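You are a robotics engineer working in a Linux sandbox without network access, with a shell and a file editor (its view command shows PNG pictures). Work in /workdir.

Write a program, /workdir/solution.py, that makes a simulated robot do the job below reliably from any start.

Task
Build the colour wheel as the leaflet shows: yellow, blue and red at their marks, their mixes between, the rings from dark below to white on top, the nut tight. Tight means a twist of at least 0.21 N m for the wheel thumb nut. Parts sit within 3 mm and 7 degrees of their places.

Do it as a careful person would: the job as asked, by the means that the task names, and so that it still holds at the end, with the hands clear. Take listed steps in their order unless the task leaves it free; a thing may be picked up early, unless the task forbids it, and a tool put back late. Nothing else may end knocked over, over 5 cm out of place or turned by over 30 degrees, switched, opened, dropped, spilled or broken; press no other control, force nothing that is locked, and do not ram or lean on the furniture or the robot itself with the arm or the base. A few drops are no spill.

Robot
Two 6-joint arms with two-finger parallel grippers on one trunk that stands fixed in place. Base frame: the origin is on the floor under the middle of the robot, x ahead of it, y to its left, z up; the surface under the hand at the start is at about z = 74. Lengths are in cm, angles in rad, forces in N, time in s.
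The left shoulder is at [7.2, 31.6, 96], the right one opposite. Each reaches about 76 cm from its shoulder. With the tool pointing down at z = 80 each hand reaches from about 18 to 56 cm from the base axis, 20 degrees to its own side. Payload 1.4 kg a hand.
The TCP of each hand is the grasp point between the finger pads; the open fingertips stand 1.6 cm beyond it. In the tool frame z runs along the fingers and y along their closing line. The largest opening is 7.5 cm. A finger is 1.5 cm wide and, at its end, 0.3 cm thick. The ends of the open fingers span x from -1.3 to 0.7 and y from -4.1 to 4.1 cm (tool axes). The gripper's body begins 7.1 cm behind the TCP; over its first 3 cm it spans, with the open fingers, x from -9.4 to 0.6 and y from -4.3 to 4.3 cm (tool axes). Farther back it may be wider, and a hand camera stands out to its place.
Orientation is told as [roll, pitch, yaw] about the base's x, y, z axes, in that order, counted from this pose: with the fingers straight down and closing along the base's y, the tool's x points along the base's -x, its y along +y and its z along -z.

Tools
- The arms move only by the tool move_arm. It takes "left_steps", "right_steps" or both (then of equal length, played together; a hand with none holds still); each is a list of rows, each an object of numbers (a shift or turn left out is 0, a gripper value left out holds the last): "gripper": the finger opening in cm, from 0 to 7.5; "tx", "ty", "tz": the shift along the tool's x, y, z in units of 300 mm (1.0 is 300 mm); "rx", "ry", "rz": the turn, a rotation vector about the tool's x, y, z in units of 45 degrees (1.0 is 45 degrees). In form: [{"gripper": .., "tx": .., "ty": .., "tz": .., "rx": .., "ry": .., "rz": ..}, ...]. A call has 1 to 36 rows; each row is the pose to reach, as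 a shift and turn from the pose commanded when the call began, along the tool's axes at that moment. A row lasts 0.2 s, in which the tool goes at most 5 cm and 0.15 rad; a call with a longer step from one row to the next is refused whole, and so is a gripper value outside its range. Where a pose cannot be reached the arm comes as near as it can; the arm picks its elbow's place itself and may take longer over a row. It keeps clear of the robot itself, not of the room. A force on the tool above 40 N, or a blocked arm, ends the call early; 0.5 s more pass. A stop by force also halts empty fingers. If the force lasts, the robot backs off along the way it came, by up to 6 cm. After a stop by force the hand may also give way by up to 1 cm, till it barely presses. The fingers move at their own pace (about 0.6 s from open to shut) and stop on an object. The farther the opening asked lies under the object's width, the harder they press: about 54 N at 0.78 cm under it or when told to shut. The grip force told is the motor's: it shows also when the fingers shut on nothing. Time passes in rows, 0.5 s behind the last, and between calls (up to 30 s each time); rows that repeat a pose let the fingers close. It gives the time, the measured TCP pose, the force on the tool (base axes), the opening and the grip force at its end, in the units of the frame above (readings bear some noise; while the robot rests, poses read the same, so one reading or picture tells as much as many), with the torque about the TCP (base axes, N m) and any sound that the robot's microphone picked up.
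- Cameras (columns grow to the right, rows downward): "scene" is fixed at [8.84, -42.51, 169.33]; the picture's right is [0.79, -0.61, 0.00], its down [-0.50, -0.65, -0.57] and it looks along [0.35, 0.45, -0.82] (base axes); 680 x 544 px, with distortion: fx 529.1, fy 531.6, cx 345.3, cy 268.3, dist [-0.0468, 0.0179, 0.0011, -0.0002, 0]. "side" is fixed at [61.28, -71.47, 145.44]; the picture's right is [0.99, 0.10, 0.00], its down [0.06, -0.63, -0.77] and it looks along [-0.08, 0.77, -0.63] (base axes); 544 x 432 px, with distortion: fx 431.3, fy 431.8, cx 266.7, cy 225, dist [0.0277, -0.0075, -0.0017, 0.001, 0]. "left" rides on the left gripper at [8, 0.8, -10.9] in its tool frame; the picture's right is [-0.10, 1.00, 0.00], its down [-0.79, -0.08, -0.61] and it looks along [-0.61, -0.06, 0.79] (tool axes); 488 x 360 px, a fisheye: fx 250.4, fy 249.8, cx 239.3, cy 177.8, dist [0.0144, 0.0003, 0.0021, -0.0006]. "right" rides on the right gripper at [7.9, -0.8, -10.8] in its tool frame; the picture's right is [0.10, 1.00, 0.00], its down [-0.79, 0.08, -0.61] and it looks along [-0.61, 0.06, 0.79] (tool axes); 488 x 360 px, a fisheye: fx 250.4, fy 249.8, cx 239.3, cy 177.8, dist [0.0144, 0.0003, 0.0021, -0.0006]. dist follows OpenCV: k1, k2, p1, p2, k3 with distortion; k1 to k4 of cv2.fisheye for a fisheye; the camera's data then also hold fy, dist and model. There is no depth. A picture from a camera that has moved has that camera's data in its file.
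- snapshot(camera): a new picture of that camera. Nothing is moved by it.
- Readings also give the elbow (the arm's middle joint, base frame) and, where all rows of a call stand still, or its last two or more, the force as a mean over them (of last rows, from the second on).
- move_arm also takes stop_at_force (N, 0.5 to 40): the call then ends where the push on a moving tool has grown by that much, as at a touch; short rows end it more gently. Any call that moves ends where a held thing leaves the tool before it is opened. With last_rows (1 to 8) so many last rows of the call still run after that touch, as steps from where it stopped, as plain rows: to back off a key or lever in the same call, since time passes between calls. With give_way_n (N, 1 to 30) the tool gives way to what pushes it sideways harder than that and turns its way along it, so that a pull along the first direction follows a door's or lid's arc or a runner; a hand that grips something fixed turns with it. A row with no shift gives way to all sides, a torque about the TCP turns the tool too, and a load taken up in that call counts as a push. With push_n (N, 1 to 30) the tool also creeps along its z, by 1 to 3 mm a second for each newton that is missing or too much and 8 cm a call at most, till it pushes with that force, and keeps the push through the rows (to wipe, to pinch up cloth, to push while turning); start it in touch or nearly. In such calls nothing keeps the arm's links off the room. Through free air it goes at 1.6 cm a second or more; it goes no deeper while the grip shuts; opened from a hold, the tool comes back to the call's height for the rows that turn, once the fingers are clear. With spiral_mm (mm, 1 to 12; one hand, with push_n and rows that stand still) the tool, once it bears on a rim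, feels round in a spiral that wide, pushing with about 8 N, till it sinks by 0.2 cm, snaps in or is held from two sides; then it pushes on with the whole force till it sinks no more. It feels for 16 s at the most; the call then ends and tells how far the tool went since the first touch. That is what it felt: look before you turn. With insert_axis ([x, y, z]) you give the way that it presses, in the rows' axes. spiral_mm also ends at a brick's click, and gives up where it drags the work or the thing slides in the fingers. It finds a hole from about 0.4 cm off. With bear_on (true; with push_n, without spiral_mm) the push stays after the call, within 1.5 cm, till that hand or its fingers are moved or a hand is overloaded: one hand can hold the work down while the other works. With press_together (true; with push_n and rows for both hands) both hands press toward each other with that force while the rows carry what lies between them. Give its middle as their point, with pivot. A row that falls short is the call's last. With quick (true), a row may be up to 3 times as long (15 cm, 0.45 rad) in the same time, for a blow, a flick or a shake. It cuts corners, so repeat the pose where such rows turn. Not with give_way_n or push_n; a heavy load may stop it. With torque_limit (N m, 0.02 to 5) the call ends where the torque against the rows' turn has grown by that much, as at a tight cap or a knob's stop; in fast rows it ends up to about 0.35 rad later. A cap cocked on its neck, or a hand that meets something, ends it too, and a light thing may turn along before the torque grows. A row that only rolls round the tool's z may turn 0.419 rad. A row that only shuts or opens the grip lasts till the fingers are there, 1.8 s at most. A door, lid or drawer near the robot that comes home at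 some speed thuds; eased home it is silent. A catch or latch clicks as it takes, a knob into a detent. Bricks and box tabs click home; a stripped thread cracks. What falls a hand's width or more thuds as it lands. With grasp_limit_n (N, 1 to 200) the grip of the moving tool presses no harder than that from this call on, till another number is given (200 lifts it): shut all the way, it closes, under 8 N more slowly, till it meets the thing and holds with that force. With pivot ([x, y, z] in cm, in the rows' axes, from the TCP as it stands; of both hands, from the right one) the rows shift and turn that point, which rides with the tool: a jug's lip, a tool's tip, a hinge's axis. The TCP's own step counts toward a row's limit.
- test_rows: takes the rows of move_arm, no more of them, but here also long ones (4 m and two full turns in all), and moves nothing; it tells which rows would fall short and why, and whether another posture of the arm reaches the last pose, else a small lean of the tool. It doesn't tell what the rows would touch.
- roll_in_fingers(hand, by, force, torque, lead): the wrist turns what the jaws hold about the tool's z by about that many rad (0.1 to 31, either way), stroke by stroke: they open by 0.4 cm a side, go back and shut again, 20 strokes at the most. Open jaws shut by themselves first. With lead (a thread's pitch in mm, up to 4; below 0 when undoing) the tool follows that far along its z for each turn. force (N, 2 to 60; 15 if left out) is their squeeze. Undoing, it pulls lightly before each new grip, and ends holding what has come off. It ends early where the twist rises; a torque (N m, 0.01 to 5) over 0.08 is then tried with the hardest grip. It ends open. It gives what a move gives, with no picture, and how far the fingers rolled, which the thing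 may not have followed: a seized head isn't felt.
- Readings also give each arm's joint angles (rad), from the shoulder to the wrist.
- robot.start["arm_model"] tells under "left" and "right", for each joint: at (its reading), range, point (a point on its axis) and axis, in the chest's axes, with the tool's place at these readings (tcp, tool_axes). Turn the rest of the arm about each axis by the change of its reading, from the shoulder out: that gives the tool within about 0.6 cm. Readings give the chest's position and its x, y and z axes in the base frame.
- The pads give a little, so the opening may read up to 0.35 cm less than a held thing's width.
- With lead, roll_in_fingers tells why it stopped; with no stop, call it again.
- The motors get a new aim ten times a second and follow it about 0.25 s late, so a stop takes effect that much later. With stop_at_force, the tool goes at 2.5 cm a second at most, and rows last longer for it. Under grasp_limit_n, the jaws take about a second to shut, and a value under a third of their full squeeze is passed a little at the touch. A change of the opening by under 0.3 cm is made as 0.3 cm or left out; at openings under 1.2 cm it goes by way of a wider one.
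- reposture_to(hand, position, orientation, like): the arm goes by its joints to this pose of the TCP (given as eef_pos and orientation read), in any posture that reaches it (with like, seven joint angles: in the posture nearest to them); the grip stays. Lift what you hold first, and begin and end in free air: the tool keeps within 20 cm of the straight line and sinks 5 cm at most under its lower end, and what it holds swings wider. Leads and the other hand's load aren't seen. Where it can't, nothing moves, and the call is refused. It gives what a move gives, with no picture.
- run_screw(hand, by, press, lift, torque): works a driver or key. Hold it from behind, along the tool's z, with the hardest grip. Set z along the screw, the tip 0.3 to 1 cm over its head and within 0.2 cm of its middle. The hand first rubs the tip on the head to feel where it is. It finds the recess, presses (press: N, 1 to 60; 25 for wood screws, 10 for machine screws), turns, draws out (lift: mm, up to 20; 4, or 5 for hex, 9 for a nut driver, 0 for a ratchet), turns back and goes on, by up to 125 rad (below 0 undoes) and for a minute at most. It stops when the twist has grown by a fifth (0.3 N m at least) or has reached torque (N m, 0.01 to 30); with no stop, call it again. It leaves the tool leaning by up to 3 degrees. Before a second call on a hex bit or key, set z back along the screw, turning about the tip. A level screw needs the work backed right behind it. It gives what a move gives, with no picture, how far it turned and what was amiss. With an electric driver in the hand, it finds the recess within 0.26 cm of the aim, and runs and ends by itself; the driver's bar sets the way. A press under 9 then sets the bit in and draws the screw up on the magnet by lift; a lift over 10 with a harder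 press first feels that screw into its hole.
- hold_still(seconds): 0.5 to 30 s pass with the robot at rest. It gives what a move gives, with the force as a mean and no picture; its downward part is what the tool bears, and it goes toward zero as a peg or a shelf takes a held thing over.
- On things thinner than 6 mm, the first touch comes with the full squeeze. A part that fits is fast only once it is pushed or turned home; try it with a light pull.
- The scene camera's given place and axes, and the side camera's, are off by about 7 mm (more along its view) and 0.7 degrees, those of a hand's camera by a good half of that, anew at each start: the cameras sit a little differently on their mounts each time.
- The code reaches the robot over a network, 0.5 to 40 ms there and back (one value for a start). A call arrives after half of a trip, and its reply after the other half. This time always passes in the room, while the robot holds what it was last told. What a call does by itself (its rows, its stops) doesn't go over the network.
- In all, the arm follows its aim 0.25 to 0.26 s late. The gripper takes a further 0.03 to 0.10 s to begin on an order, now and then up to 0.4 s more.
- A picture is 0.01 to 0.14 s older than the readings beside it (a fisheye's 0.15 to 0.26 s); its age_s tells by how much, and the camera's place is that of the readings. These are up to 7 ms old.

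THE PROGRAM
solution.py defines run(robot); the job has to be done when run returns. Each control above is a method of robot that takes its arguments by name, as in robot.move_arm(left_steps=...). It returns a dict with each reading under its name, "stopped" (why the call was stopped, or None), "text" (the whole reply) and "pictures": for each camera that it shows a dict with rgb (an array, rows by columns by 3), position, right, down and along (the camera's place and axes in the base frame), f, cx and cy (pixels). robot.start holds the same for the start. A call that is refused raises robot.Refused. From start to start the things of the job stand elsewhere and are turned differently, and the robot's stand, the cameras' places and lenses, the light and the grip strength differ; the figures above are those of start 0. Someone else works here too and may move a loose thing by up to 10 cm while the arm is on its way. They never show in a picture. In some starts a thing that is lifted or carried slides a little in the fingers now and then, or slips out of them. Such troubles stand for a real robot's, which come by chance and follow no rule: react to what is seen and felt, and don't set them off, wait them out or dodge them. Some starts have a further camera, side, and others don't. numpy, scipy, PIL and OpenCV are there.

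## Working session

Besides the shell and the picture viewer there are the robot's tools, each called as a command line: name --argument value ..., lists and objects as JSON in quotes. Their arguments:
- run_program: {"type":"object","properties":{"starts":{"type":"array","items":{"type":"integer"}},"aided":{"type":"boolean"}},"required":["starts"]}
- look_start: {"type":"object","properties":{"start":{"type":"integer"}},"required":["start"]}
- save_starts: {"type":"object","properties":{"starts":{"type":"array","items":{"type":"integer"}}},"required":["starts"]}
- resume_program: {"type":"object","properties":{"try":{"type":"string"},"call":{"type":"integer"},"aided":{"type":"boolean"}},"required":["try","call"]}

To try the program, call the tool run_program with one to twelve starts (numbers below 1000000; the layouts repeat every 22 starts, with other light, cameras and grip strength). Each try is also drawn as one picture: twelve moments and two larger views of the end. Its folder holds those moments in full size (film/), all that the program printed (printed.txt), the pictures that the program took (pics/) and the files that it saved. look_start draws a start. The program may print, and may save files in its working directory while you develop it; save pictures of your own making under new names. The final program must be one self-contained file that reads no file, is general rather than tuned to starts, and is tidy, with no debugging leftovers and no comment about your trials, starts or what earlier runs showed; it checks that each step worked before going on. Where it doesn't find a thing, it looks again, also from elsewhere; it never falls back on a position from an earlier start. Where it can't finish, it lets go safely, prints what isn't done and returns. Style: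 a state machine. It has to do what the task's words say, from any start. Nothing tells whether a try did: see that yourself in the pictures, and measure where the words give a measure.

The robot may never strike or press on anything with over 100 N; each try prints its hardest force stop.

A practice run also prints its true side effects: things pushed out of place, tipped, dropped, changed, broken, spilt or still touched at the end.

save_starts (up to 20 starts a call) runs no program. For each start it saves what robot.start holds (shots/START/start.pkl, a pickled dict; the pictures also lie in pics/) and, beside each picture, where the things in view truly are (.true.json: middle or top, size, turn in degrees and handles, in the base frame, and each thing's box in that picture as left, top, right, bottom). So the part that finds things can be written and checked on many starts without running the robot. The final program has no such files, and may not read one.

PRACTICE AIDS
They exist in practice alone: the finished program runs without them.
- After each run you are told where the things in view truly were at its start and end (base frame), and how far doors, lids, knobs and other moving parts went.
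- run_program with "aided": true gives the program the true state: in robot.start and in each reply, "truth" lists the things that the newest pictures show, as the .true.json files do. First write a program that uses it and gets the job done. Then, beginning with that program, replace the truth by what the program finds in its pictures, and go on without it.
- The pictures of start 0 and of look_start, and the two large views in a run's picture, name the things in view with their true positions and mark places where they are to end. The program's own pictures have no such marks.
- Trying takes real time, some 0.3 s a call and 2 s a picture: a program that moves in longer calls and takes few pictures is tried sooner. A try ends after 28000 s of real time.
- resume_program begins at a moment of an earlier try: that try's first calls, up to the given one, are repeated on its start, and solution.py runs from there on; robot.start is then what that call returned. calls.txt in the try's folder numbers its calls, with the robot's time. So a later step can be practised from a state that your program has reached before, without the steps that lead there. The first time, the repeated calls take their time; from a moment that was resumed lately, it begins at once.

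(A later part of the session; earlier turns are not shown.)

```bash
cd /workdir; cat src/p5_plan.py
```

```text
# ---------------------------------------------------------------------------- room to move, and grasps

def grid(xs, ys, zs):
    return np.array([[x, y, z] for x in xs for y in ys for z in zs], float)


FINGER_SKIN = np.array([[x, y, z] for z, thick in ((1.62, 0.2), (1, 0.3), (0.3, 0.4), (-0.5, 0.5), (-1.5, 0.7),
                                                   (-2.7, 1.2), (-4, 1.7), (-5.5, 2.4))
                        for x in np.linspace(0.85 * z - 1.8, 0.87, round(4 - 0.7 * z)) for y in (0.05, thick)])
HAND_BULK = np.r_[grid(np.linspace(-9.4, 0.95, 8), np.linspace(-6, 6, 9), [-6.5]),
                  grid([-9.4, 0.95], np.linspace(-5, 5, 7), [-8.3, -10.1]),
                  extrude(circle(3.3, 12), -13, -17) + [-4.4, 0, 0],
                  grid(np.linspace(0, 7, 6), [0], [-11.2]),
                  grid([7.3, 10.2], [-2.3, -0.8, 0.8, 2.3], [-11.8]), grid([8.7], [-2.3, -0.8, 0.8, 2.3], [-10.3])]
SHUT_HAND_BULK = HAND_BULK.clip([-99, -4.4, -99], [99, 4.4, 99])


def finger_skin(opening):
    return np.r_[finger_points(FINGER_SKIN, 1, opening), finger_points(FINGER_SKIN, -1, opening)]


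def wall_beside(board):
    return NEAREST_WALL if board is None else board[1, 3] + TABLE_HALF


class Relief:
    """How high things stand on the table, once with a narrow and once with a wide berth round them."""
    STEP, CORNER = 0.2, np.array([10.0, -85.0])

    def __init__(self, board, wheel, parts):
        self.board = board
        self.narrow = np.full((400, 850), TABLE_Z, np.float32)
        self.narrow[:, self.cells(np.array([0, wall_beside(board)]))[1]:] = 200
        self.add(extrude(oblong(0, 17, 45), 0, 91))     # the robot's own stand
        if board is not None:
            self.add(apply(board, extrude(oblong(0, *BOARD_HALF), 0, 0)))
            self.add(apply(board, extrude(LEAFLET, 0, 35)))
        if wheel is not None:
            self.add(apply(wheel, extrude(circle(DISC_RADIUS, 24), 0, 0)))
            self.add(apply(wheel, extrude(circle(0.6, 8), 0, POST_HEIGHT)))
            for angle in np.arange(12) * 30 * DEG:
                self.add(apply(wheel @ turn(UP * angle), extrude(oblong(PEG_RADIUS, 0.8, 0.4), 0, PEG_HEIGHT)))
        for part in parts:
            self.add(apply(wheel @ part.seat if part.fitted else part.T, part.corners))
        self.wide = cv2.dilate(self.narrow, cv2.getStructuringElement(cv2.MORPH_ELLIPSE, (13, 13)))

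    def cells(self, points):
        return ((points[..., :2] - self.CORNER) / self.STEP).round().astype(np.int32)

    def add(self, points):
        mask = np.zeros(self.narrow.shape, np.uint8)
        cv2.fillConvexPoly(mask, cv2.convexHull(np.ascontiguousarray(self.cells(points)[:, ::-1])), 1)
        np.maximum(self.narrow, points[:, 2].max(), out=self.narrow, where=mask > 0)

    def height(self, points, wide=False):
        cells = np.clip(self.cells(points), 0, np.array(self.narrow.shape) - 1)
        return (self.wide if wide else self.narrow)[cells[..., 0], cells[..., 1]]

    def headroom(self, T, points, wide=False):
        points = apply(T, points)
        return (points[:, 2] - self.height(points, wide)).min()

    def inland(self, place):
        """Whether a place is well away from the table's edges."""
        return (place[..., 0] > 24) & (abs(place[..., 1] - self.board[1, 3]) < TABLE_HALF - 8)

    def screens(self, target, eye):
        """Whether something stands between a place and a camera."""
        line = np.linspace(target, eye, 30)
        line = line[norm((line - target)[:, :2], axis=1) > 3.5]
        return bool((self.height(line, wide=True) > line[:, 2]).any())


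def route(arm, relief, goal, points):
    """The lowest way to a pose, up, across and down, on which these points of the hand clear everything."""
    start, end = arm.T, arm.solve(goal)[0]
    for z in min(start[2, 3], goal[2, 3]) + np.array([0, 2.5, 5, 8, 12, 17, 23]):
        a, b = (arm.solve(raised(T, z - T[2, 3]))[0] if z > T[2, 3] + 0.5 else q
                for T, q in ((start, arm.q), (goal, end)))
        if all(relief.headroom(arm.pose_at(q), points, wide=True) > 1.3
               for q in np.linspace(a, b, 3 * len(arm.leg(a, b)))):
            break
    stops = [arm.q, a, b, end]
    return [q for a, b in zip(stops, stops[1:]) if a is not b for q in arm.leg(a, b)]


def facing(arm, target, spot, lean, roll=0.0):
    """The tool's pose in which the target lies at a spot given in tool axes."""
    R = tool_axes(heading(target - arm.shoulder), lean * DEG, roll * DEG)
    return pose(R, target - R @ spot)


def viewpoints(arm, relief, target, distances):
    """Poses from which the hand camera sees a place; first those from which it shows near by and a little aslant."""
    rated = []
    for distance, lean, (roll, aside) in product(distances, range(-10, 51, 10),
                                                 ((0, 0), (90, 0), (-90, 0), (90, 0.4), (-90, -0.4))):
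        T = facing(arm, target, [4.5 - distance / 8, aside * distance, distance], lean, roll)
        eye = apply(T, arm.mount[:3, 3])
        slant = math.acos(unit(eye - target)[2])
        rated.append((distance / 8 + abs(slant / DEG - 32) / 10 + abs(roll) / 70 + 3 * relief.screens(target, eye), T))
    for _, T in sorted(rated, key=lambda entry: entry[0]):
        if arm.solve(T)[1] > 1 and relief.headroom(T, np.r_[finger_skin(7.5), HAND_BULK], wide=True) > 1.5:
            yield T


def sighting_poses(arm, relief, target, count):
    """Widely differing poses from which the hand camera sees the wheel, in the order of a short tour."""
    found = []
    for _ in range(600):
        aside, lean, roll, *spot = RANDOM.uniform([-1.3, 0, -1.7, -3, -6, 13], [1.3, 0.8, 1.7, 8, 6, 21])
        R = tool_axes(heading(target - arm.shoulder) + aside, lean, roll - aside)
        T = pose(R, target - R @ spot)
        q, room = arm.solve(T)
        if room > 1.5 and relief.headroom(T, np.r_[finger_skin(7.5), HAND_BULK], wide=True) > 3.5:
            found.append((q * [3, 2, 1, 1, 1, 0.5], T))
    chosen, tour = found[:1], []
    while len(chosen) < min(count, len(found)):
        chosen.append(max(found, key=lambda entry: min(norm(entry[0] - q) for q, _ in chosen)))
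    while chosen:
        last = tour[-1] if tour else facing(arm, target, [0, 0, 0], 20)
        tour.append(chosen.pop(np.argmin([norm((T - last)[:3, :3]) for _, T in chosen]))[1])
    return tour


Grasp = namedtuple('Grasp', 'T width final cost')           # T: the tool in the part's axes; final: fit for the seat
Plan = namedtuple('Plan', 'cost arm grasp opening direct')  # direct: the part isn't set down on its way


def pinch(part, direction, lean, along=0.0, gap=0.4):
    """The tool in a part's axes, its lowest corner gap above the part's foot, and the width between its fingers."""
    R = tool_axes(0, lean)
    tip = FINGER_TIP[[0, 2]] @ R.T
    place = np.array([along - 0.8 * math.sin(lean), 0, gap - part.height / 2 - tip[:, 2].min()])
    outline = part.body.edges['point'] @ rot(UP * direction)
    ahead = outline[:, 0] - place[0]
    across = outline[(ahead < tip[1, 0] + 0.9) & (ahead > tip[0, 0] - 0.5 - 1.5 * math.tan(lean)), 1]
    place[1] = (across.min() + across.max()) / 2
    return turn(UP * direction) @ pose(R, place), np.ptp(across)


def square_grasps(part):
    """Ways to hold a part for fitting it: a block by its inner and outer face, the nut with the wrist above it."""
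    if part.round:
        ways = [(k * 15 * DEG, 0, 0.35) for k in range(24)]
    else:
        ways = [(side * 90 * DEG, along, gap) for side in (1, -1)
                for along, gap in ((0, 0.4), (0.5, 0.4), (-0.5, 0.4), (0, 0.75))]
    return [Grasp(pinch(part, direction, degrees * DEG, along, gap)[0], part.width,
                  part.name != 'nut' or 15 <= degrees <= 25, ((degrees - 10) / 25) ** 2 + 2 * abs(along) + 3 * gap - 1)
            for degrees in range(-15, 56, 5) for direction, along, gap in ways]


def fetching_grasps(part):
    """Further ways to hold a part, good only for bringing it to a better place.

    A block is safe between its inner and outer face, or between a slanted side and the corner across from it.
    It may creep out of any other hold, so those are a last resort.
    """
    ways = []
    for direction, along in product(range(0, 360, 15), (0,) if part.round else (0, -0.5, -1)):
        skew = 0 if part.round else abs((direction + 45) % 90 - 45)
        unsafe = not part.round and abs(direction % 180 - 90) > 15
        ways.append((direction, along, (skew / 12) ** 1.5 + 2 * along ** 2 + 7 * unsafe))
    if not part.round:
        corner = (part.corners[1] @ rot(UP * 15 * DEG))[0]
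        ways += [(direction, side * corner + along, 0.5 + 6 * along ** 2)
                 for direction, side in ((15, 1), (345, 1), (165, -1), (195, -1)) for along in (0, -0.4)]
    return [Grasp(*pinch(part, direction * DEG, degrees * DEG, along, gap), False,
                  cost + min(degrees, 50) / 40 + 2 * gap + 0.2)
            for degrees in range(0, 86, 5) for direction, along, cost in ways for gap in (0.4, 0.75)
            if degrees >= 30 or cost < 1.5]


def face_grasps(part):
    """Ways to lift a part that is upended by its two faces."""
    return [Grasp(turn(UP * direction * DEG) @ turn(EX * side * math.pi / 2) @ shift(-UP * out), part.height, False,
                  2 + 2 * out)
            for direction, side, out in product(range(0, 360, 15), (1, -1), np.array([0.2, 0.4, 0.55]) * part.width)]


def strain(arm, T, rise=3.5):
    """A cost for working at a pose and above it: small in the middle of the arm's range, infinite outside."""
    q, room = arm.solve(T)
    if room > 0:
        room = min(room, arm.solve(raised(T, rise))[1])
    if room <= 0:
        return math.inf
    flatness = max(0, tilt_of(T) / DEG - 40)
    return 1.5 / (room + 0.1) + 0.15 * (q[4] - math.pi / 2) ** 2 + 0.05 * q[5] ** 2 + 0.25 * flatness


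def free_opening(relief, T, width, spares=(1.8, 1.3, 0.9)):
    """The opening with which the hand can stand round a part without touching anything else, if there is one."""
    if relief.headroom(T, HAND_BULK, wide=True) > 0.4:
        for opening in np.minimum(7.5, np.add(width, spares)):
            if opening >= width + min(spares) and min(relief.headroom(T, finger_skin(gap))
                                                      for gap in (opening + 0.4, width + 0.2)) > 0.1:
                return opening
    return None


def seating(arm, relief, wheel, part, hold, play=0.0):
    """The cost of bringing a part to its seat with the tool at hold, and the part's pose on the wheel when let go.

    A block may be let go as much as play above its seat.
    """
    if not part.round:
        T = wheel @ part.seat @ hold
        cost = strain(arm, T)
        free = cost < math.inf and free_opening(relief, raised(T, play), part.width, (0.6,))
        return cost if free else math.inf, part.seat
    rise = POST_HEIGHT + 2.5 - part.seat[2, 3]
    if part.name == 'nut':
        seat, sweep = nut_stroke(arm, raised(wheel @ part.seat, 1.5), hold)
        cost = strain(arm, seat @ hold, 2.5) + 2 * (MAX_SWEEP - sweep) if sweep > 50 * DEG else math.inf
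        return cost, inv(wheel) @ seat
    seats = [turn(UP * k * 15 * DEG) @ part.seat for k in range(24)]
    costs = [strain(arm, wheel @ seat @ hold, rise) for seat in seats]
    for index in np.argsort(costs)[:4]:
        for fall in np.arange(0, 3.7 if costs[index] < math.inf else 0, 0.4):
            seat = raised(seats[index], fall)
            if relief.headroom(wheel @ seat @ hold, HAND_BULK, wide=True) > 0.5:
                return costs[index] + 0.15 * fall, seat
    return math.inf, part.seat


MAX_SWEEP = 120 * DEG


def nut_stroke(arm, nut, hold):
    """The nut's pose where a stroke of the hand begins, and how far the hand can turn it clockwise from there."""
    middle = upright(nut[:3, 3], heading(nut[:3, 3] - arm.shoulder) - heading(hold[:3, 2]))
    for sweep in np.linspace(MAX_SWEEP, 0, 13):
        if min(arm.solve(middle @ turn(UP * side * sweep / 2) @ hold)[1] for side in (1, -1)) > 1.8:
            break
    return middle @ turn(UP * sweep / 2), sweep


def seat_options(arms, relief, wheel, part):
    """Each (cost, arm, grasp) with which the part can be brought to its seat, the cheapest first."""
    options, known = [], {}
    for index, grasp in enumerate(square_grasps(part)):
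        for arm in arms if grasp.final else []:
            key = arm.hand, index // 24 if part.round else index
            if key not in known:
                known[key] = seating(arm, relief, wheel, part, grasp.T)[0]
            if known[key] < math.inf:
                options.append((grasp.cost + known[key], arm, grasp))
    return sorted(options, key=lambda option: option[0])


def picks(options, relief, T, count, shunned=()):
    """The cheapest of some (cost, arm, grasp) with which a part lying at T can be taken."""
    ranked = [(cost + strain(arm, T @ grasp.T) + 3 * sum(norm((T @ grasp.T - S)[:3, :3]) < 0.3 for S in shunned),
               arm, grasp) for cost, arm, grasp in options if arm.distance(T[:3, 3]) < 75]
    found = []
    for cost, arm, grasp in sorted(ranked, key=lambda option: option[0]):
        opening = cost < math.inf and len(found) < count and free_opening(relief, T @ grasp.T, grasp.width)
        if opening:
            found.append(Plan(cost + max(0.0, grasp.width + 1.8 - opening), arm, grasp, opening, True))
    return sorted(found, key=lambda plan: plan.cost)


def clear_places(relief, part):
    """Places on the table or the board with nothing near, where the part could be set down."""
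    around = np.c_[np.r_[circle(1.5, 6), circle(3.5, 12), circle(5.5, 20)], np.zeros(38)]
    for place in filter(relief.inland, grid(np.arange(25, 60, 3), np.arange(-44, 57, 4), [0])):
        floor = relief.height(place + around, wide=True)
        if floor.max() < BOARD_Z + 0.1 and np.ptp(relief.height(place + around[:18], wide=True)) < 0.1:
            yield place + UP * (relief.height(place) + part.height / 2)


def stance(part, hold):
    """How a held part meets a level floor: flat, or tipped where the hand would otherwise lie too low."""
    T = turn(unit(np.cross(UP, hold[:3, 2])) * max(0.0, math.acos(-hold[2, 2]) - 45 * DEG))
    return raised(T, -part.height / 2 - apply(T, part.corners)[:, 2].min())


def staging(arm, relief, part, hold, width, finals):
    """The cost of setting a held part down and taking it anew for its seat, and where it would lie."""
    held, places = stance(part, hold) @ hold, []
    finals = finals[:48 if part.round else 8]
    taker = finals[0][1] if finals else arm
    for place in clear_places(relief, part):
        yaw = heading(place - arm.shoulder) - heading(np.cross(held[:3, 1], UP))
        cost = strain(arm, upright(place, yaw) @ held) + norm(place - part.T[:3, 3]) / 30
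        places.append((cost + abs(taker.distance(place) - 42) / 6, place, yaw))
    found = [(math.inf, None)]
    for _, place, yaw in sorted(places, key=lambda entry: entry[0])[:16:2]:
        for stop in (upright(place, yaw + k * 22.5 * DEG) for k in range(-4, 5, 4 if part.round else 1)):
            cost = strain(arm, stop @ held) + norm(place - part.T[:3, 3]) / 60
            if cost < math.inf and free_opening(relief, raised(stop @ held, 0.5), width):
                found.append((cost + min([plan.cost for plan in picks(finals, relief, stop, 1)] + [30]), stop))
    return min(found, key=lambda entry: entry[0])


def make_plan(arms, relief, part, finals, shunned):
    """How to take a part: straight to its seat if that goes well, else to a better place. None: out of reach."""
    plans = picks(finals, relief, part.T, 4, shunned)
    if not plans or plans[0].cost > 6:
        grasps = square_grasps(part) + fetching_grasps(part) + face_grasps(part) * upended(part.T)
        options = [(grasp.cost, arm, grasp) for grasp in grasps for arm in arms]
        for plan in picks(options, relief, part.T, 6, shunned)[::3]:
            onward = staging(plan.arm, relief, part, plan.grasp.T, plan.grasp.width, finals)[0]
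            plans.append(plan._replace(cost=plan.cost + 2 + onward, direct=False))
    return min((plan for plan in plans if plan.cost < math.inf), key=lambda plan: plan.cost, default=None)


TOUCH_REACH = 73.2      # how far from a shoulder the fingertips can still be set on a part


def drag_ways(arms, relief, part):
    """Straight shifts that take a part nearer or into the open, the best first; an upended part is pushed over."""
    centre, outline = part.T[:3, 3], apply(part.T, part.body.edges['point'])
    halo = np.r_[outline, outline + 1.8 * unit((outline - centre) * [1, 1, 0])]
    floor = TABLE_Z if centre[2] - part.height / 2 < TABLE_Z + 0.3 else max(BOARD_Z, outline[:, 2].min())
    ways = grid(*[np.arange(-50, 51) / 2] * 2, [0]).reshape(101, 101, 3)
    reach = np.min([norm((centre + ways - arm.shoulder)[..., :2], axis=2) for arm in arms], 0)
    under, around = relief.height(outline + ways[:, :, None]), relief.height(halo + ways[:, :, None])
    blocked = (under > floor + 0.1).sum(2)
    free = (blocked <= blocked[50, 50]) & (reach <= max(reach[50, 50], TOUCH_REACH))
    cost = (np.maximum(0, abs(reach - 45) - 15) / 2 + 6 * (around > max(floor, BOARD_Z) + 0.1).mean(2)
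            + 0.5 * (np.ptp(under, axis=2) > 0.5) + 3 * ~relief.inland(centre + ways))

    def at(table, way):
        return table[round(50 + 2 * way[0]), round(50 + 2 * way[1])]

    if upended(part.T):
        back = -5.2 * unit(part.T[:3, 2] * [1, 1, 0])       # onto the face on which it lay before
        return [back, -back] if at(cost, back) < at(cost, -back) + 5 else [-back, back]
    present = cost[50, 50]
    for _ in range(70):     # a place counts nearly as good as the best one that it leads to
        cost = np.where(free, np.minimum(cost, cv2.erode(cost, None) + 0.035), 99)
    rated = []
    for direction in unit(np.c_[circle(1, 24), np.zeros(24)]):
        ray = takewhile(lambda way: at(free, way), (direction * step / 2 for step in range(28)))
        rated.append(min(((at(cost, way) + 0.02 * norm(way), way) for way in ray), key=lambda entry: entry[0]))
    rated.sort(key=lambda entry: entry[0])
    return [way + 0.5 * unit(way) for value, way in rated if value < present - 0.3 and norm(way) > 0.7]


def touches(arm, part, way):
    """Poses in which a corner of the shut fingertips lies in the part's hole, or behind a part that is upended."""
    if upended(part.T):
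        spots = [(0, part.T[:3, 3] - 2.7 * unit(way) + 0.6 * UP)]
    else:
        hole = apply(part.T, [*part.hole, part.height / 2]) - 0.2 * unit(way)
        inward = unit((arm.shoulder - hole) * [1, 1, 0])
        spots = [(8 * inset, hole + inset * inward) for inset in (0, 0.4, 0.8)]
    rated = []
    for (cost, spot), lean, roll in product(spots, (5, 15, 30, 40, 46, 50, 54, 58), (0, 40, -40, 60, -60, 80, -80)):
        T = facing(arm, spot, [0.87, 0, 1.62], lean, roll)
        rated.append((cost + strain(arm, T, 4.5) + (abs(roll) / 50) ** 3 + lean / 50, T))
    return [T for cost, T in sorted(rated, key=lambda entry: entry[0]) if cost < math.inf]


def plan_drag(arms, relief, part):
    """The arm, its pose on the part and the shift with which to drag a part that can't be taken well; else None."""
    ways = drag_ways(arms, relief, part)[:6]
    for arm in sorted(arms, key=lambda arm: abs(arm.distance(part.T[:3, 3]) - 42)):
        for way, T in ((way, T) for way in ways for T in touches(arm, part, way)):
            stations = [shift(way * share) @ T for share in (1, 0.75, 0.5, 0.25, 0)]
            if all(strain(arm, S) < math.inf and relief.headroom(S, SHUT_HAND_BULK, wide=True) > 0.7
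                   and relief.headroom(S, finger_skin(0.4)) > 0.1 for S in stations):
                return arm, T, way
    return None
```

```bash
cd /workdir; cat src/p1_geom.py; cat dev/shim.py
```

```text
"""Builds the colour wheel: twelve blocks on their pegs, five rings on the post, the nut tight.

Lengths are in cm and angles in rad. Poses are 4 x 4 matrices in the robot's base frame.
"""
import math
from collections import namedtuple
from itertools import product, takewhile

import cv2
import numpy as np
from scipy.optimize import least_squares, linear_sum_assignment, linprog
from scipy.spatial import ConvexHull
from scipy.spatial.transform import Rotation

cv2.setNumThreads(1)

# ---------------------------------------------------------------------------- geometry

DEG = math.pi / 180
EX, EY, UP = np.eye(3)
inv = np.linalg.inv
norm = np.linalg.norm


def unit(v):
    return np.asarray(v, float) / (norm(v, axis=-1, keepdims=True) + 1e-12)


def wrap(angle):
    return (angle + math.pi) % (2 * math.pi) - math.pi


def rot(vector):
    return cv2.Rodrigues(np.asarray(vector, float))[0]


def rotvec(R):
    return Rotation.from_matrix(R).as_rotvec()


def pose(R=None, p=(0, 0, 0)):
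    T = np.eye(4)
    if R is not None:
        T[:3, :3] = R
    T[:3, 3] = p
    return T


def turn(vector):
    return pose(rot(vector))


def shift(vector):
    return pose(p=vector)


def apply(T, points):
    return np.asarray(points, float) @ T[:3, :3].T + T[:3, 3]


def nudge(T, step):
    """T shifted by step[:3] and turned about its own origin by step[3:], in base axes."""
    return pose(rot(step[3:]) @ T[:3, :3], T[:3, 3] + step[:3])


def offset(T, origin):
    """The step that nudges origin to T."""
    return np.r_[T[:3, 3] - origin[:3, 3], rotvec(T[:3, :3] @ origin[:3, :3].T)]


def heading(v):
    return math.atan2(v[1], v[0])


def upright(p, yaw):
    return pose(rot(UP * yaw), p)


def level(T, z):
    """T set upright at a height."""
    return upright([T[0, 3], T[1, 3], z], heading(T[:3, 0]))


def raised(T, height):
    return shift(UP * height) @ T


def tilt_of(T):
    return math.acos(min(1.0, abs(T[2, 2])))


# ---------------------------------------------------------------------------- arm kinematics
# Joints: azimuth, shoulder, elbow, wrist pitch, wrist swing, roll.

SHOULDER = {'left': np.array([6.0, 30.0, 96.0]), 'right': np.array([6.0, -30.0, 96.0])}
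SIDE = {'left': 1, 'right': -1}
Q_MIN = np.array([-2.583, -1.536, 0.035, -1.536, 0.035, -2.059])
Q_MAX = np.array([2.583, 2.059, 3.054, 1.536, 3.107, 2.059])
UPPER_ARM, FOREARM, FOREARM_BEND = 26.4, math.hypot(24.5, 6), math.atan2(6, 24.5)
TOOL_DOWN = np.diag([-1.0, 1.0, -1.0])


def chain(hand, q):
    """The tool's pose, and a point and the direction of each joint's axis."""
    base = rot(UP * q[0])
    fore = base @ rot(EY * (q[1] + q[2] - math.pi / 2))
    wrist = base @ rot(EY * (q[1] + q[2] + q[3] - math.pi))
    swung = wrist @ rot(EX * (math.pi / 2 - q[4]))
    palm = swung @ rot(UP * -q[5])
    p1 = SHOULDER[hand] + 2 * base[:, 0]
    p2 = p1 + base @ [UPPER_ARM * math.sin(q[1]), 0, UPPER_ARM * math.cos(q[1])]
    p3 = p2 + fore @ [24.5, 0, 6]
    p4 = p3 - 7.4 * wrist[:, 2]
    points = np.array([SHOULDER[hand], p1, p2, p3, p4, p4])
    axes = np.array([UP, base[:, 1], base[:, 1], base[:, 1], -wrist[:, 0], -swung[:, 2]])
    return pose(palm @ TOOL_DOWN, p4 + palm @ [-4.4, 0, -16.63]), points, axes


def forward(hand, q):
    return chain(hand, q)[0]


def jacobian(hand, q):
    T, points, axes = chain(hand, q)
    return np.c_[np.cross(axes, T[:3, 3] - points), axes].T


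def inverse(hand, T):
    """Joint angles for a pose, and by how much the arm could still stretch."""
    wrist = apply(T, [-4.4, 0, -16.63]) - SHOULDER[hand]
    azimuth = heading(wrist)
    palm = rot(UP * -azimuth) @ T[:3, :3] @ TOOL_DOWN
    pitch, swing = math.atan2(palm[0, 2], palm[2, 2]), math.asin(max(-1.0, min(1.0, palm[1, 2])))
    roll = -heading(rot(EX * swing) @ rot(EY * -pitch) @ palm[:, 0])
    x = math.hypot(wrist[0], wrist[1]) + 7.4 * math.sin(pitch) - 2
    z = wrist[2] + 7.4 * math.cos(pitch)
    span = math.hypot(x, z)
    cosine = (span ** 2 - UPPER_ARM ** 2 - FOREARM ** 2) / (2 * UPPER_ARM * FOREARM)
    bend = math.acos(max(-1.0, min(1.0, cosine)))
    shoulder = math.atan2(x, z) - math.atan2(FOREARM * math.sin(bend), UPPER_ARM + FOREARM * math.cos(bend))
    elbow = bend + FOREARM_BEND
    q = np.array([azimuth, shoulder, elbow, pitch + math.pi - shoulder - elbow, swing + math.pi / 2, roll])
    return q, UPPER_ARM + FOREARM - span


def tool_axes(azimuth, lean, roll=0.0):
    """Fingers down, leaning outward along the azimuth, then rolled."""
    return rot(UP * azimuth) @ rot(EY * -lean) @ rot(UP * roll) @ TOOL_DOWN


# ---------------------------------------------------------------------------- pictures

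GAMMA = 2.2


def sample(image, uv):
    """Bilinear lookup of an array of pixel positions."""
    flat = uv.reshape(-1, 2).astype(np.float32)
    grid = np.r_[flat, np.zeros((-len(flat) % 512, 2), np.float32)].reshape(-1, 512, 2)
    values = cv2.remap(image, grid, None, cv2.INTER_LINEAR, borderMode=cv2.BORDER_REPLICATE)
    return values.reshape((-1,) + image.shape[2:])[:len(flat)].reshape(uv.shape[:-1] + image.shape[2:])


class View:
    """A picture with its lens, its camera's pose and a mask of what shows nothing of the scene."""

    def __init__(self, picture):
        self.rgb = np.asarray(picture['rgb'])
        u, _, vt = np.linalg.svd(np.array([picture['right'], picture['down'], picture['along']], float).T)
        self.T = pose(u @ vt, picture['position'])
        self.focal = np.array([picture['f'], picture.get('fy', picture['f'])])
        self.centre = np.array([picture['cx'], picture['cy']])
        self.dist = np.r_[picture.get('dist', []), np.zeros(5)]
        self.fisheye = picture.get('model') == 'fisheye'
        self.blind = np.ones(self.rgb.shape[:2], np.float32)
        self.blind[3:-3, 3:-3] = 0
        if self.fisheye:
            y, x = np.indices(self.blind.shape)
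            self.blind[np.hypot(x - self.centre[0], y - self.centre[1]) > 1.03 * self.focal[0]] = 1
        self.balance(np.array([205.0, 197.0, 180.0]))

    def balance(self, white):
        """Scales the colours so that the wheel's white face reads (1, 1, 1)."""
        image = (self.rgb / white).astype(np.float32)
        self.light = cv2.GaussianBlur(image ** GAMMA, (0, 0), 0.6)
        self.hsv = cv2.cvtColor(cv2.GaussianBlur(image, (0, 0), 0.85), cv2.COLOR_RGB2HSV)

    @property
    def eye(self):
        return self.T[:3, 3]

    def lens(self, X):
        """Pixels of points given in the camera's axes."""
        k = self.dist
        if self.fisheye:
            radius = np.hypot(X[..., 0], X[..., 1]) + 1e-9
            angle = np.arctan2(radius, X[..., 2])
            a2 = np.minimum(angle ** 2, 2.0)
            gain = angle * (1 + a2 * (k[0] + a2 * (k[1] + a2 * (k[2] + a2 * k[3])))) / radius
            return X[..., :2] * gain[..., None] * self.focal + self.centre
        depth = np.maximum(X[..., 2], 1.0)
        x, y = X[..., 0] / depth, X[..., 1] / depth
        r2 = np.minimum(x * x + y * y, 1.5)
        gain = 1 + r2 * (k[0] + r2 * (k[1] + r2 * k[4]))
        return np.stack([x * gain + 2 * k[2] * x * y + k[3] * (r2 + 2 * x * x),
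                         y * gain + k[2] * (r2 + 2 * y * y) + 2 * k[3] * x * y], -1) * self.focal + self.centre

    def project(self, points):
        return self.lens((np.asarray(points, float) - self.eye) @ self.T[:3, :3])

    def cover(self, points, grow):
        """Marks the convex outline of these points as blind."""
        mask = np.zeros(self.blind.shape, np.uint8)
        outline = cv2.convexHull(self.project(points).round().astype(np.int32))
        cv2.fillConvexPoly(mask, outline, 1)
        cv2.polylines(mask, [outline], True, 1, 2 * grow + 1)
        self.blind[mask > 0] = 1


# ======== development shim ========
import pickle, time, traceback, os
np.set_printoptions(precision=2, suppress=True, linewidth=200)
_LOG = open('log.txt', 'w'); _REC = []; _N = dict(calls=0, pics=0, t=0.0); _U = np.array([1, 1, 1, DEG, DEG, DEG]); _CMD = []; _STATES = {}
def log(*a, force=False):
    if force or not DEV.get('quiet') or 'REPLY' in str(a[0]) or 'Trace' in str(a[0]): print(*a, file=_LOG, flush=True)
class _Robot:
    def __init__(s, r): s.r = r; s.start = r.start; s.Refused = r.Refused
    def __getattr__(s, name):
        f = getattr(s.r, name)
        def g(**k):
            try: rep = f(**k)
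            except s.Refused as e:
                log('  REFUSED', name, e); raise
            _N['calls'] += 1
            if name == 'snapshot':
                _N['pics'] += 1; p = dict(rep['pictures'][k['camera']]); p['truth'] = rep.get('truth'); _N['last'] = len(_PICS); _PICS.append((_N['calls'], k['camera'], p))
            else:
                _N['t'] = rep.get('t', _N['t'])
                extra = [l for l in rep['text'].split('\n') if l.strip() and not any(l.startswith(p) for p in ('t:', 'left_', 'right_', 'chest', 'left joints allow', 'right joints allow', 'stops so far', 'stopped in'))]
                if name == 'reposture_to': log('  RESYNC', k['hand'])
                if rep['stopped'] or extra: log('  REPLY', name, rep['stopped'], extra)
            return rep
        return g
_PICS = []
def _wrapfit(name):
    f = globals()[name]
    def g(view, what, T, *a, **k):
        if _N.get('inner'): return f(view, what, T, *a, **k)
        _N['inner'] = 1
        try: fit = f(view, what, T, *a, **k)
        finally: _N['inner'] = 0
        nm = what.name if name != 'track_wheel' else 'wheel'
        if name == 'track_part': T = T[0]
        if name == 'track_lying': a = (('lying', a[1]),)
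        if name == 'track_upended': a = ('upended',)
        _REC.append(dict(i=len(_REC), pic=_N['last'], cam=view.T.copy(), name=nm, prior=T, T=fit.T, sup=fit.support, blind=np.packbits(view.blind > 0),
                         fitted=[p.name for p in _JOB.parts if p.fitted], args=a, kw=k, white=getattr(_JOB.arm, 'white', None)))
        log(f'   #{len(_REC)-1} {nm} {fit.support:.2f}/{fit.count}', offset(fit.T, T) / _U, f'tilt{tilt_of(fit.T)/DEG:.0f}' if name in ('track_lying', 'track_upended') else '')
        return fit
    globals()[name] = g
_wrapfit('track_part'); _wrapfit('track_wheel'); _wrapfit('track_lying'); _wrapfit('track_upended')
_fp = find_parts
def find_parts(*a):
    _N['inner'] = 1
    try: r = _fp(*a)
    finally: _N['inner'] = 0
    log('   found', {k: T[:2, 3].round().tolist() for k, T in r.items()})
    return r
_fw = find_on_wheel
def find_on_wheel(view, part, ground, least):
    _N['inner'] = 1; t0 = time.process_time()
    try: r = _fw(view, part, ground, least)
    finally: _N['inner'] = 0
    _REC.append(dict(i=len(_REC), pic=_N['last'], cam=view.T.copy(), name=part.name, prior=ground.wheel, T=ground.wheel if r is None else r, sup=-1 if r is None else 1, blind=np.packbits(view.blind > 0),
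                     fitted=[p.name for p in _JOB.parts if p.fitted], args=('onwheel',), kw={}, white=getattr(_JOB.arm, 'white', None), board=ground.board))
    tr = [t for t in (_PICS[_N['last']][2].get('truth') or []) if part.name in t['name'].split()]
    log(f'   #{len(_REC)-1} ONWHEEL', part.name, None if r is None else (r[:3, 3], f'tilt{tilt_of(r)/DEG:.0f}'), f'{time.process_time()-t0:.0f}s', [{k: v for k, v in t.items() if k != 'box'} for t in tr])
    return r
_pd = plan_drag
def plan_drag(arms, relief, part):
    r = _pd(arms, relief, part)
    log('   DRAG', part.T[:3, 3], f'tilt{tilt_of(part.T)/DEG:.0f}', 'plan', _JOB.plan and round(_JOB.plan.cost, 1), r and (r[0].hand, f'lean{tilt_of(r[1])/DEG:.0f}', f'roll{r[0].solve(r[1])[0][5]/DEG:.0f}', f'room{r[0].solve(r[1])[1]:.1f}', r[2]))
    return r
_follow = Arm.follow
def follow(s, path, *a, **k):
    q0, aim0, lead0 = s.q, s.aim, s.lead.copy()
    try: _follow(s, path, *a, **k)
    finally:
        _CMD.append(dict(hand=s.hand, q0=q0, aim0=aim0, path=np.array(path), aim=s.aim, q=s.q, lead=lead0, force=k.get('force'), call=_N['calls'], reply={k: v for k, v in s.reply.items() if k not in ('pictures', 'text')}))
        log(f"  c{_N['calls']} {s.hand[0]} n{len(path)} at", s.T[:3, 3], 'miss', offset(s.T, s.pose_at(path[-1])) / _U, *(['F', np.array(k['force'])] if k.get('force') is not None else []), f'op{s.opening:.2f} tw{s.twist:.2f}')
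Arm.follow = follow
_grip = Arm.grip
def grip(s, *a, **k):
    _grip(s, *a, **k); log(f"  c{_N['calls']} grip", a, f'op{s.opening:.2f}', s.reply[s.hand + '_finger_force'])
Arm.grip = grip
_ss = Job.sight_seat
def sight_seat(s, seat):
    r = _ss(s, seat)
    if r is not None: log('   MISS', offset(inv(r) @ s.arm.T @ inv(s.hold), np.eye(4)) / _U)
    return r
Job.sight_seat = sight_seat
_ho = Job.height_over
def height_over(s, seat):
    r = _ho(s, seat)
    if _N.get('ho') != _N['calls']: log('   OVER', offset(inv(seat) @ s.arm.T @ inv(s.hold), np.eye(4)) / _U)
    _N['ho'] = _N['calls']; return r
Job.height_over = height_over
def _save():
    for c, cam, p in _PICS:
        if not isinstance(p['rgb'], bytes): p['rgb'] = cv2.imencode('.png', np.asarray(p['rgb']), [cv2.IMWRITE_PNG_COMPRESSION, 1])[1].tobytes()
    pickle.dump(dict(rec=_REC, pics=_PICS, cmd=_CMD, states=_STATES), open('rec.pkl', 'wb'))
def _freeze(job):
    d = {k: v for k, v in job.__dict__.items() if k not in ('obstacles', 'robot', 'arms', 'parts', 'bare_wheel', 'arm', 'part', 'plan')}
    d['_arms'] = [{k: v for k, v in a.__dict__.items() if k not in ('robot', 'reply')} for a in job.arms]
    d['_parts'] = [{k: v for k, v in p.__dict__.items() if k not in ('body', 'shape', 'seat', 'corners', 'colour', 'width', 'height', 'hole')} for p in job.parts]
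    d['_arm'] = job.arm and job.arm.hand; d['_part'] = job.part and job.part.name
    d['_plan'] = job.plan and (job.plan.cost, job.plan.arm.hand, tuple(job.plan.grasp)) + tuple(job.plan[3:])
    return pickle.dumps(d)
def _thaw(job, blob):
    d = pickle.loads(blob); arms = {a.hand: a for a in job.arms}
    for a, x in zip(job.arms, d.pop('_arms')): a.__dict__.update(x); a.astray = x.get('astray', False); a.calibrated = x.get('calibrated', True)
    saved = {x['name']: x for x in d.pop('_parts')}; job.parts = [p for p in job.parts if p.name in saved]
    for p in job.parts: p.__dict__.update(saved[p.name])
    job.arm = arms.get(d.pop('_arm')); job.part = {p.name: p for p in job.parts}.get(d.pop('_part')); pl = d.pop('_plan')
    job.plan = pl and Plan(pl[0], arms[pl[1]], (Grasp(*pl[2]) if len(pl[2]) == 4 else Grasp(pl[2][0], 4, True, 0)), pl[3], pl[4] if isinstance(pl[4], bool) else pl[4] is None); job.lost = False; job.surveys = 2; job.__dict__.update(d)
    for a in job.arms: a.wall = wall_beside(job.board); a.rest = Arm(job.robot, a.hand).rest
def _wrapstate(name):
    f = getattr(Job, name)
    def g(s):
        _STATES.setdefault(_N['calls'], (name, _freeze(s)))
        extra = ''
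        if name == 'pick': extra = f'{s.plan.arm.hand} cost{s.plan.cost:.1f} lean{math.acos(-s.plan.grasp.T[2,2])/DEG:.0f} final{s.plan.grasp.final} op{s.plan.opening:.1f} direct{s.plan.direct} at{s.part.T[:3,3]} tilt{tilt_of(s.part.T)/DEG:.0f}'
        log(f"S {name} {s.part and s.part.name} c{_N['calls']} t{_N['t']:.0f} a{s.attempts}", extra, force=True)
        _N['states'] = _N.get('states', 0) + 1
        if _N['states'] > DEV.get('max_states', 900) or (name == 'inspect' and s.part.name == DEV.get('until')): raise KeyboardInterrupt
        return f(s)
    g.__name__ = name; g.__wrapped__ = f
    setattr(Job, name, g)
DEV = {}
#CONFIG#
for _n in 'begin locate_wheel search_wheel survey calibrate draw_wheel choose inspect decide drag make_room pick carry set_down regrasp fit_block fit_ring fit_nut take_nut run_nut tighten check review return_wheel recover withdraw'.split():
    if hasattr(Job, _n): _wrapstate(_n)
def run(robot):
    global _JOB
    _JOB = job = Job(_Robot(robot)); state = job.begin
    if 'resume' in DEV:
        if isinstance(DEV['resume'], list):
            def gap(rc):
                d = pickle.loads(pickle.load(open(f'/workdir/runs/{rc[0]}/rec.pkl', 'rb'))['states'][rc[1]][1])
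                return sum(norm(a.q - x['q']) for a, x in zip(job.arms, d['_arms']))
            DEV['resume'] = min(DEV['resume'], key=gap); log('RESUME', DEV['resume'])
        run_, call = DEV['resume']; name, blob = pickle.load(open(f'/workdir/runs/{run_}/rec.pkl', 'rb'))['states'][call]
        _thaw(job, blob); _N['calls'] = DEV.get('call', call); state = getattr(job, DEV.get('state', name))
    if 'call' in DEV:
        for a in job.arms: a.aim, a.astray = None, True; a.read(robot.start)
    if 'setup' in DEV: DEV['setup'](job)
    try:
        job.run(state)
        if 'post' in DEV: DEV['post'](job)
    except KeyboardInterrupt: log('CUT')
    except Exception: log(traceback.format_exc()); print(traceback.format_exc()[-600:])
    finally: log('END', _N); _save()
```

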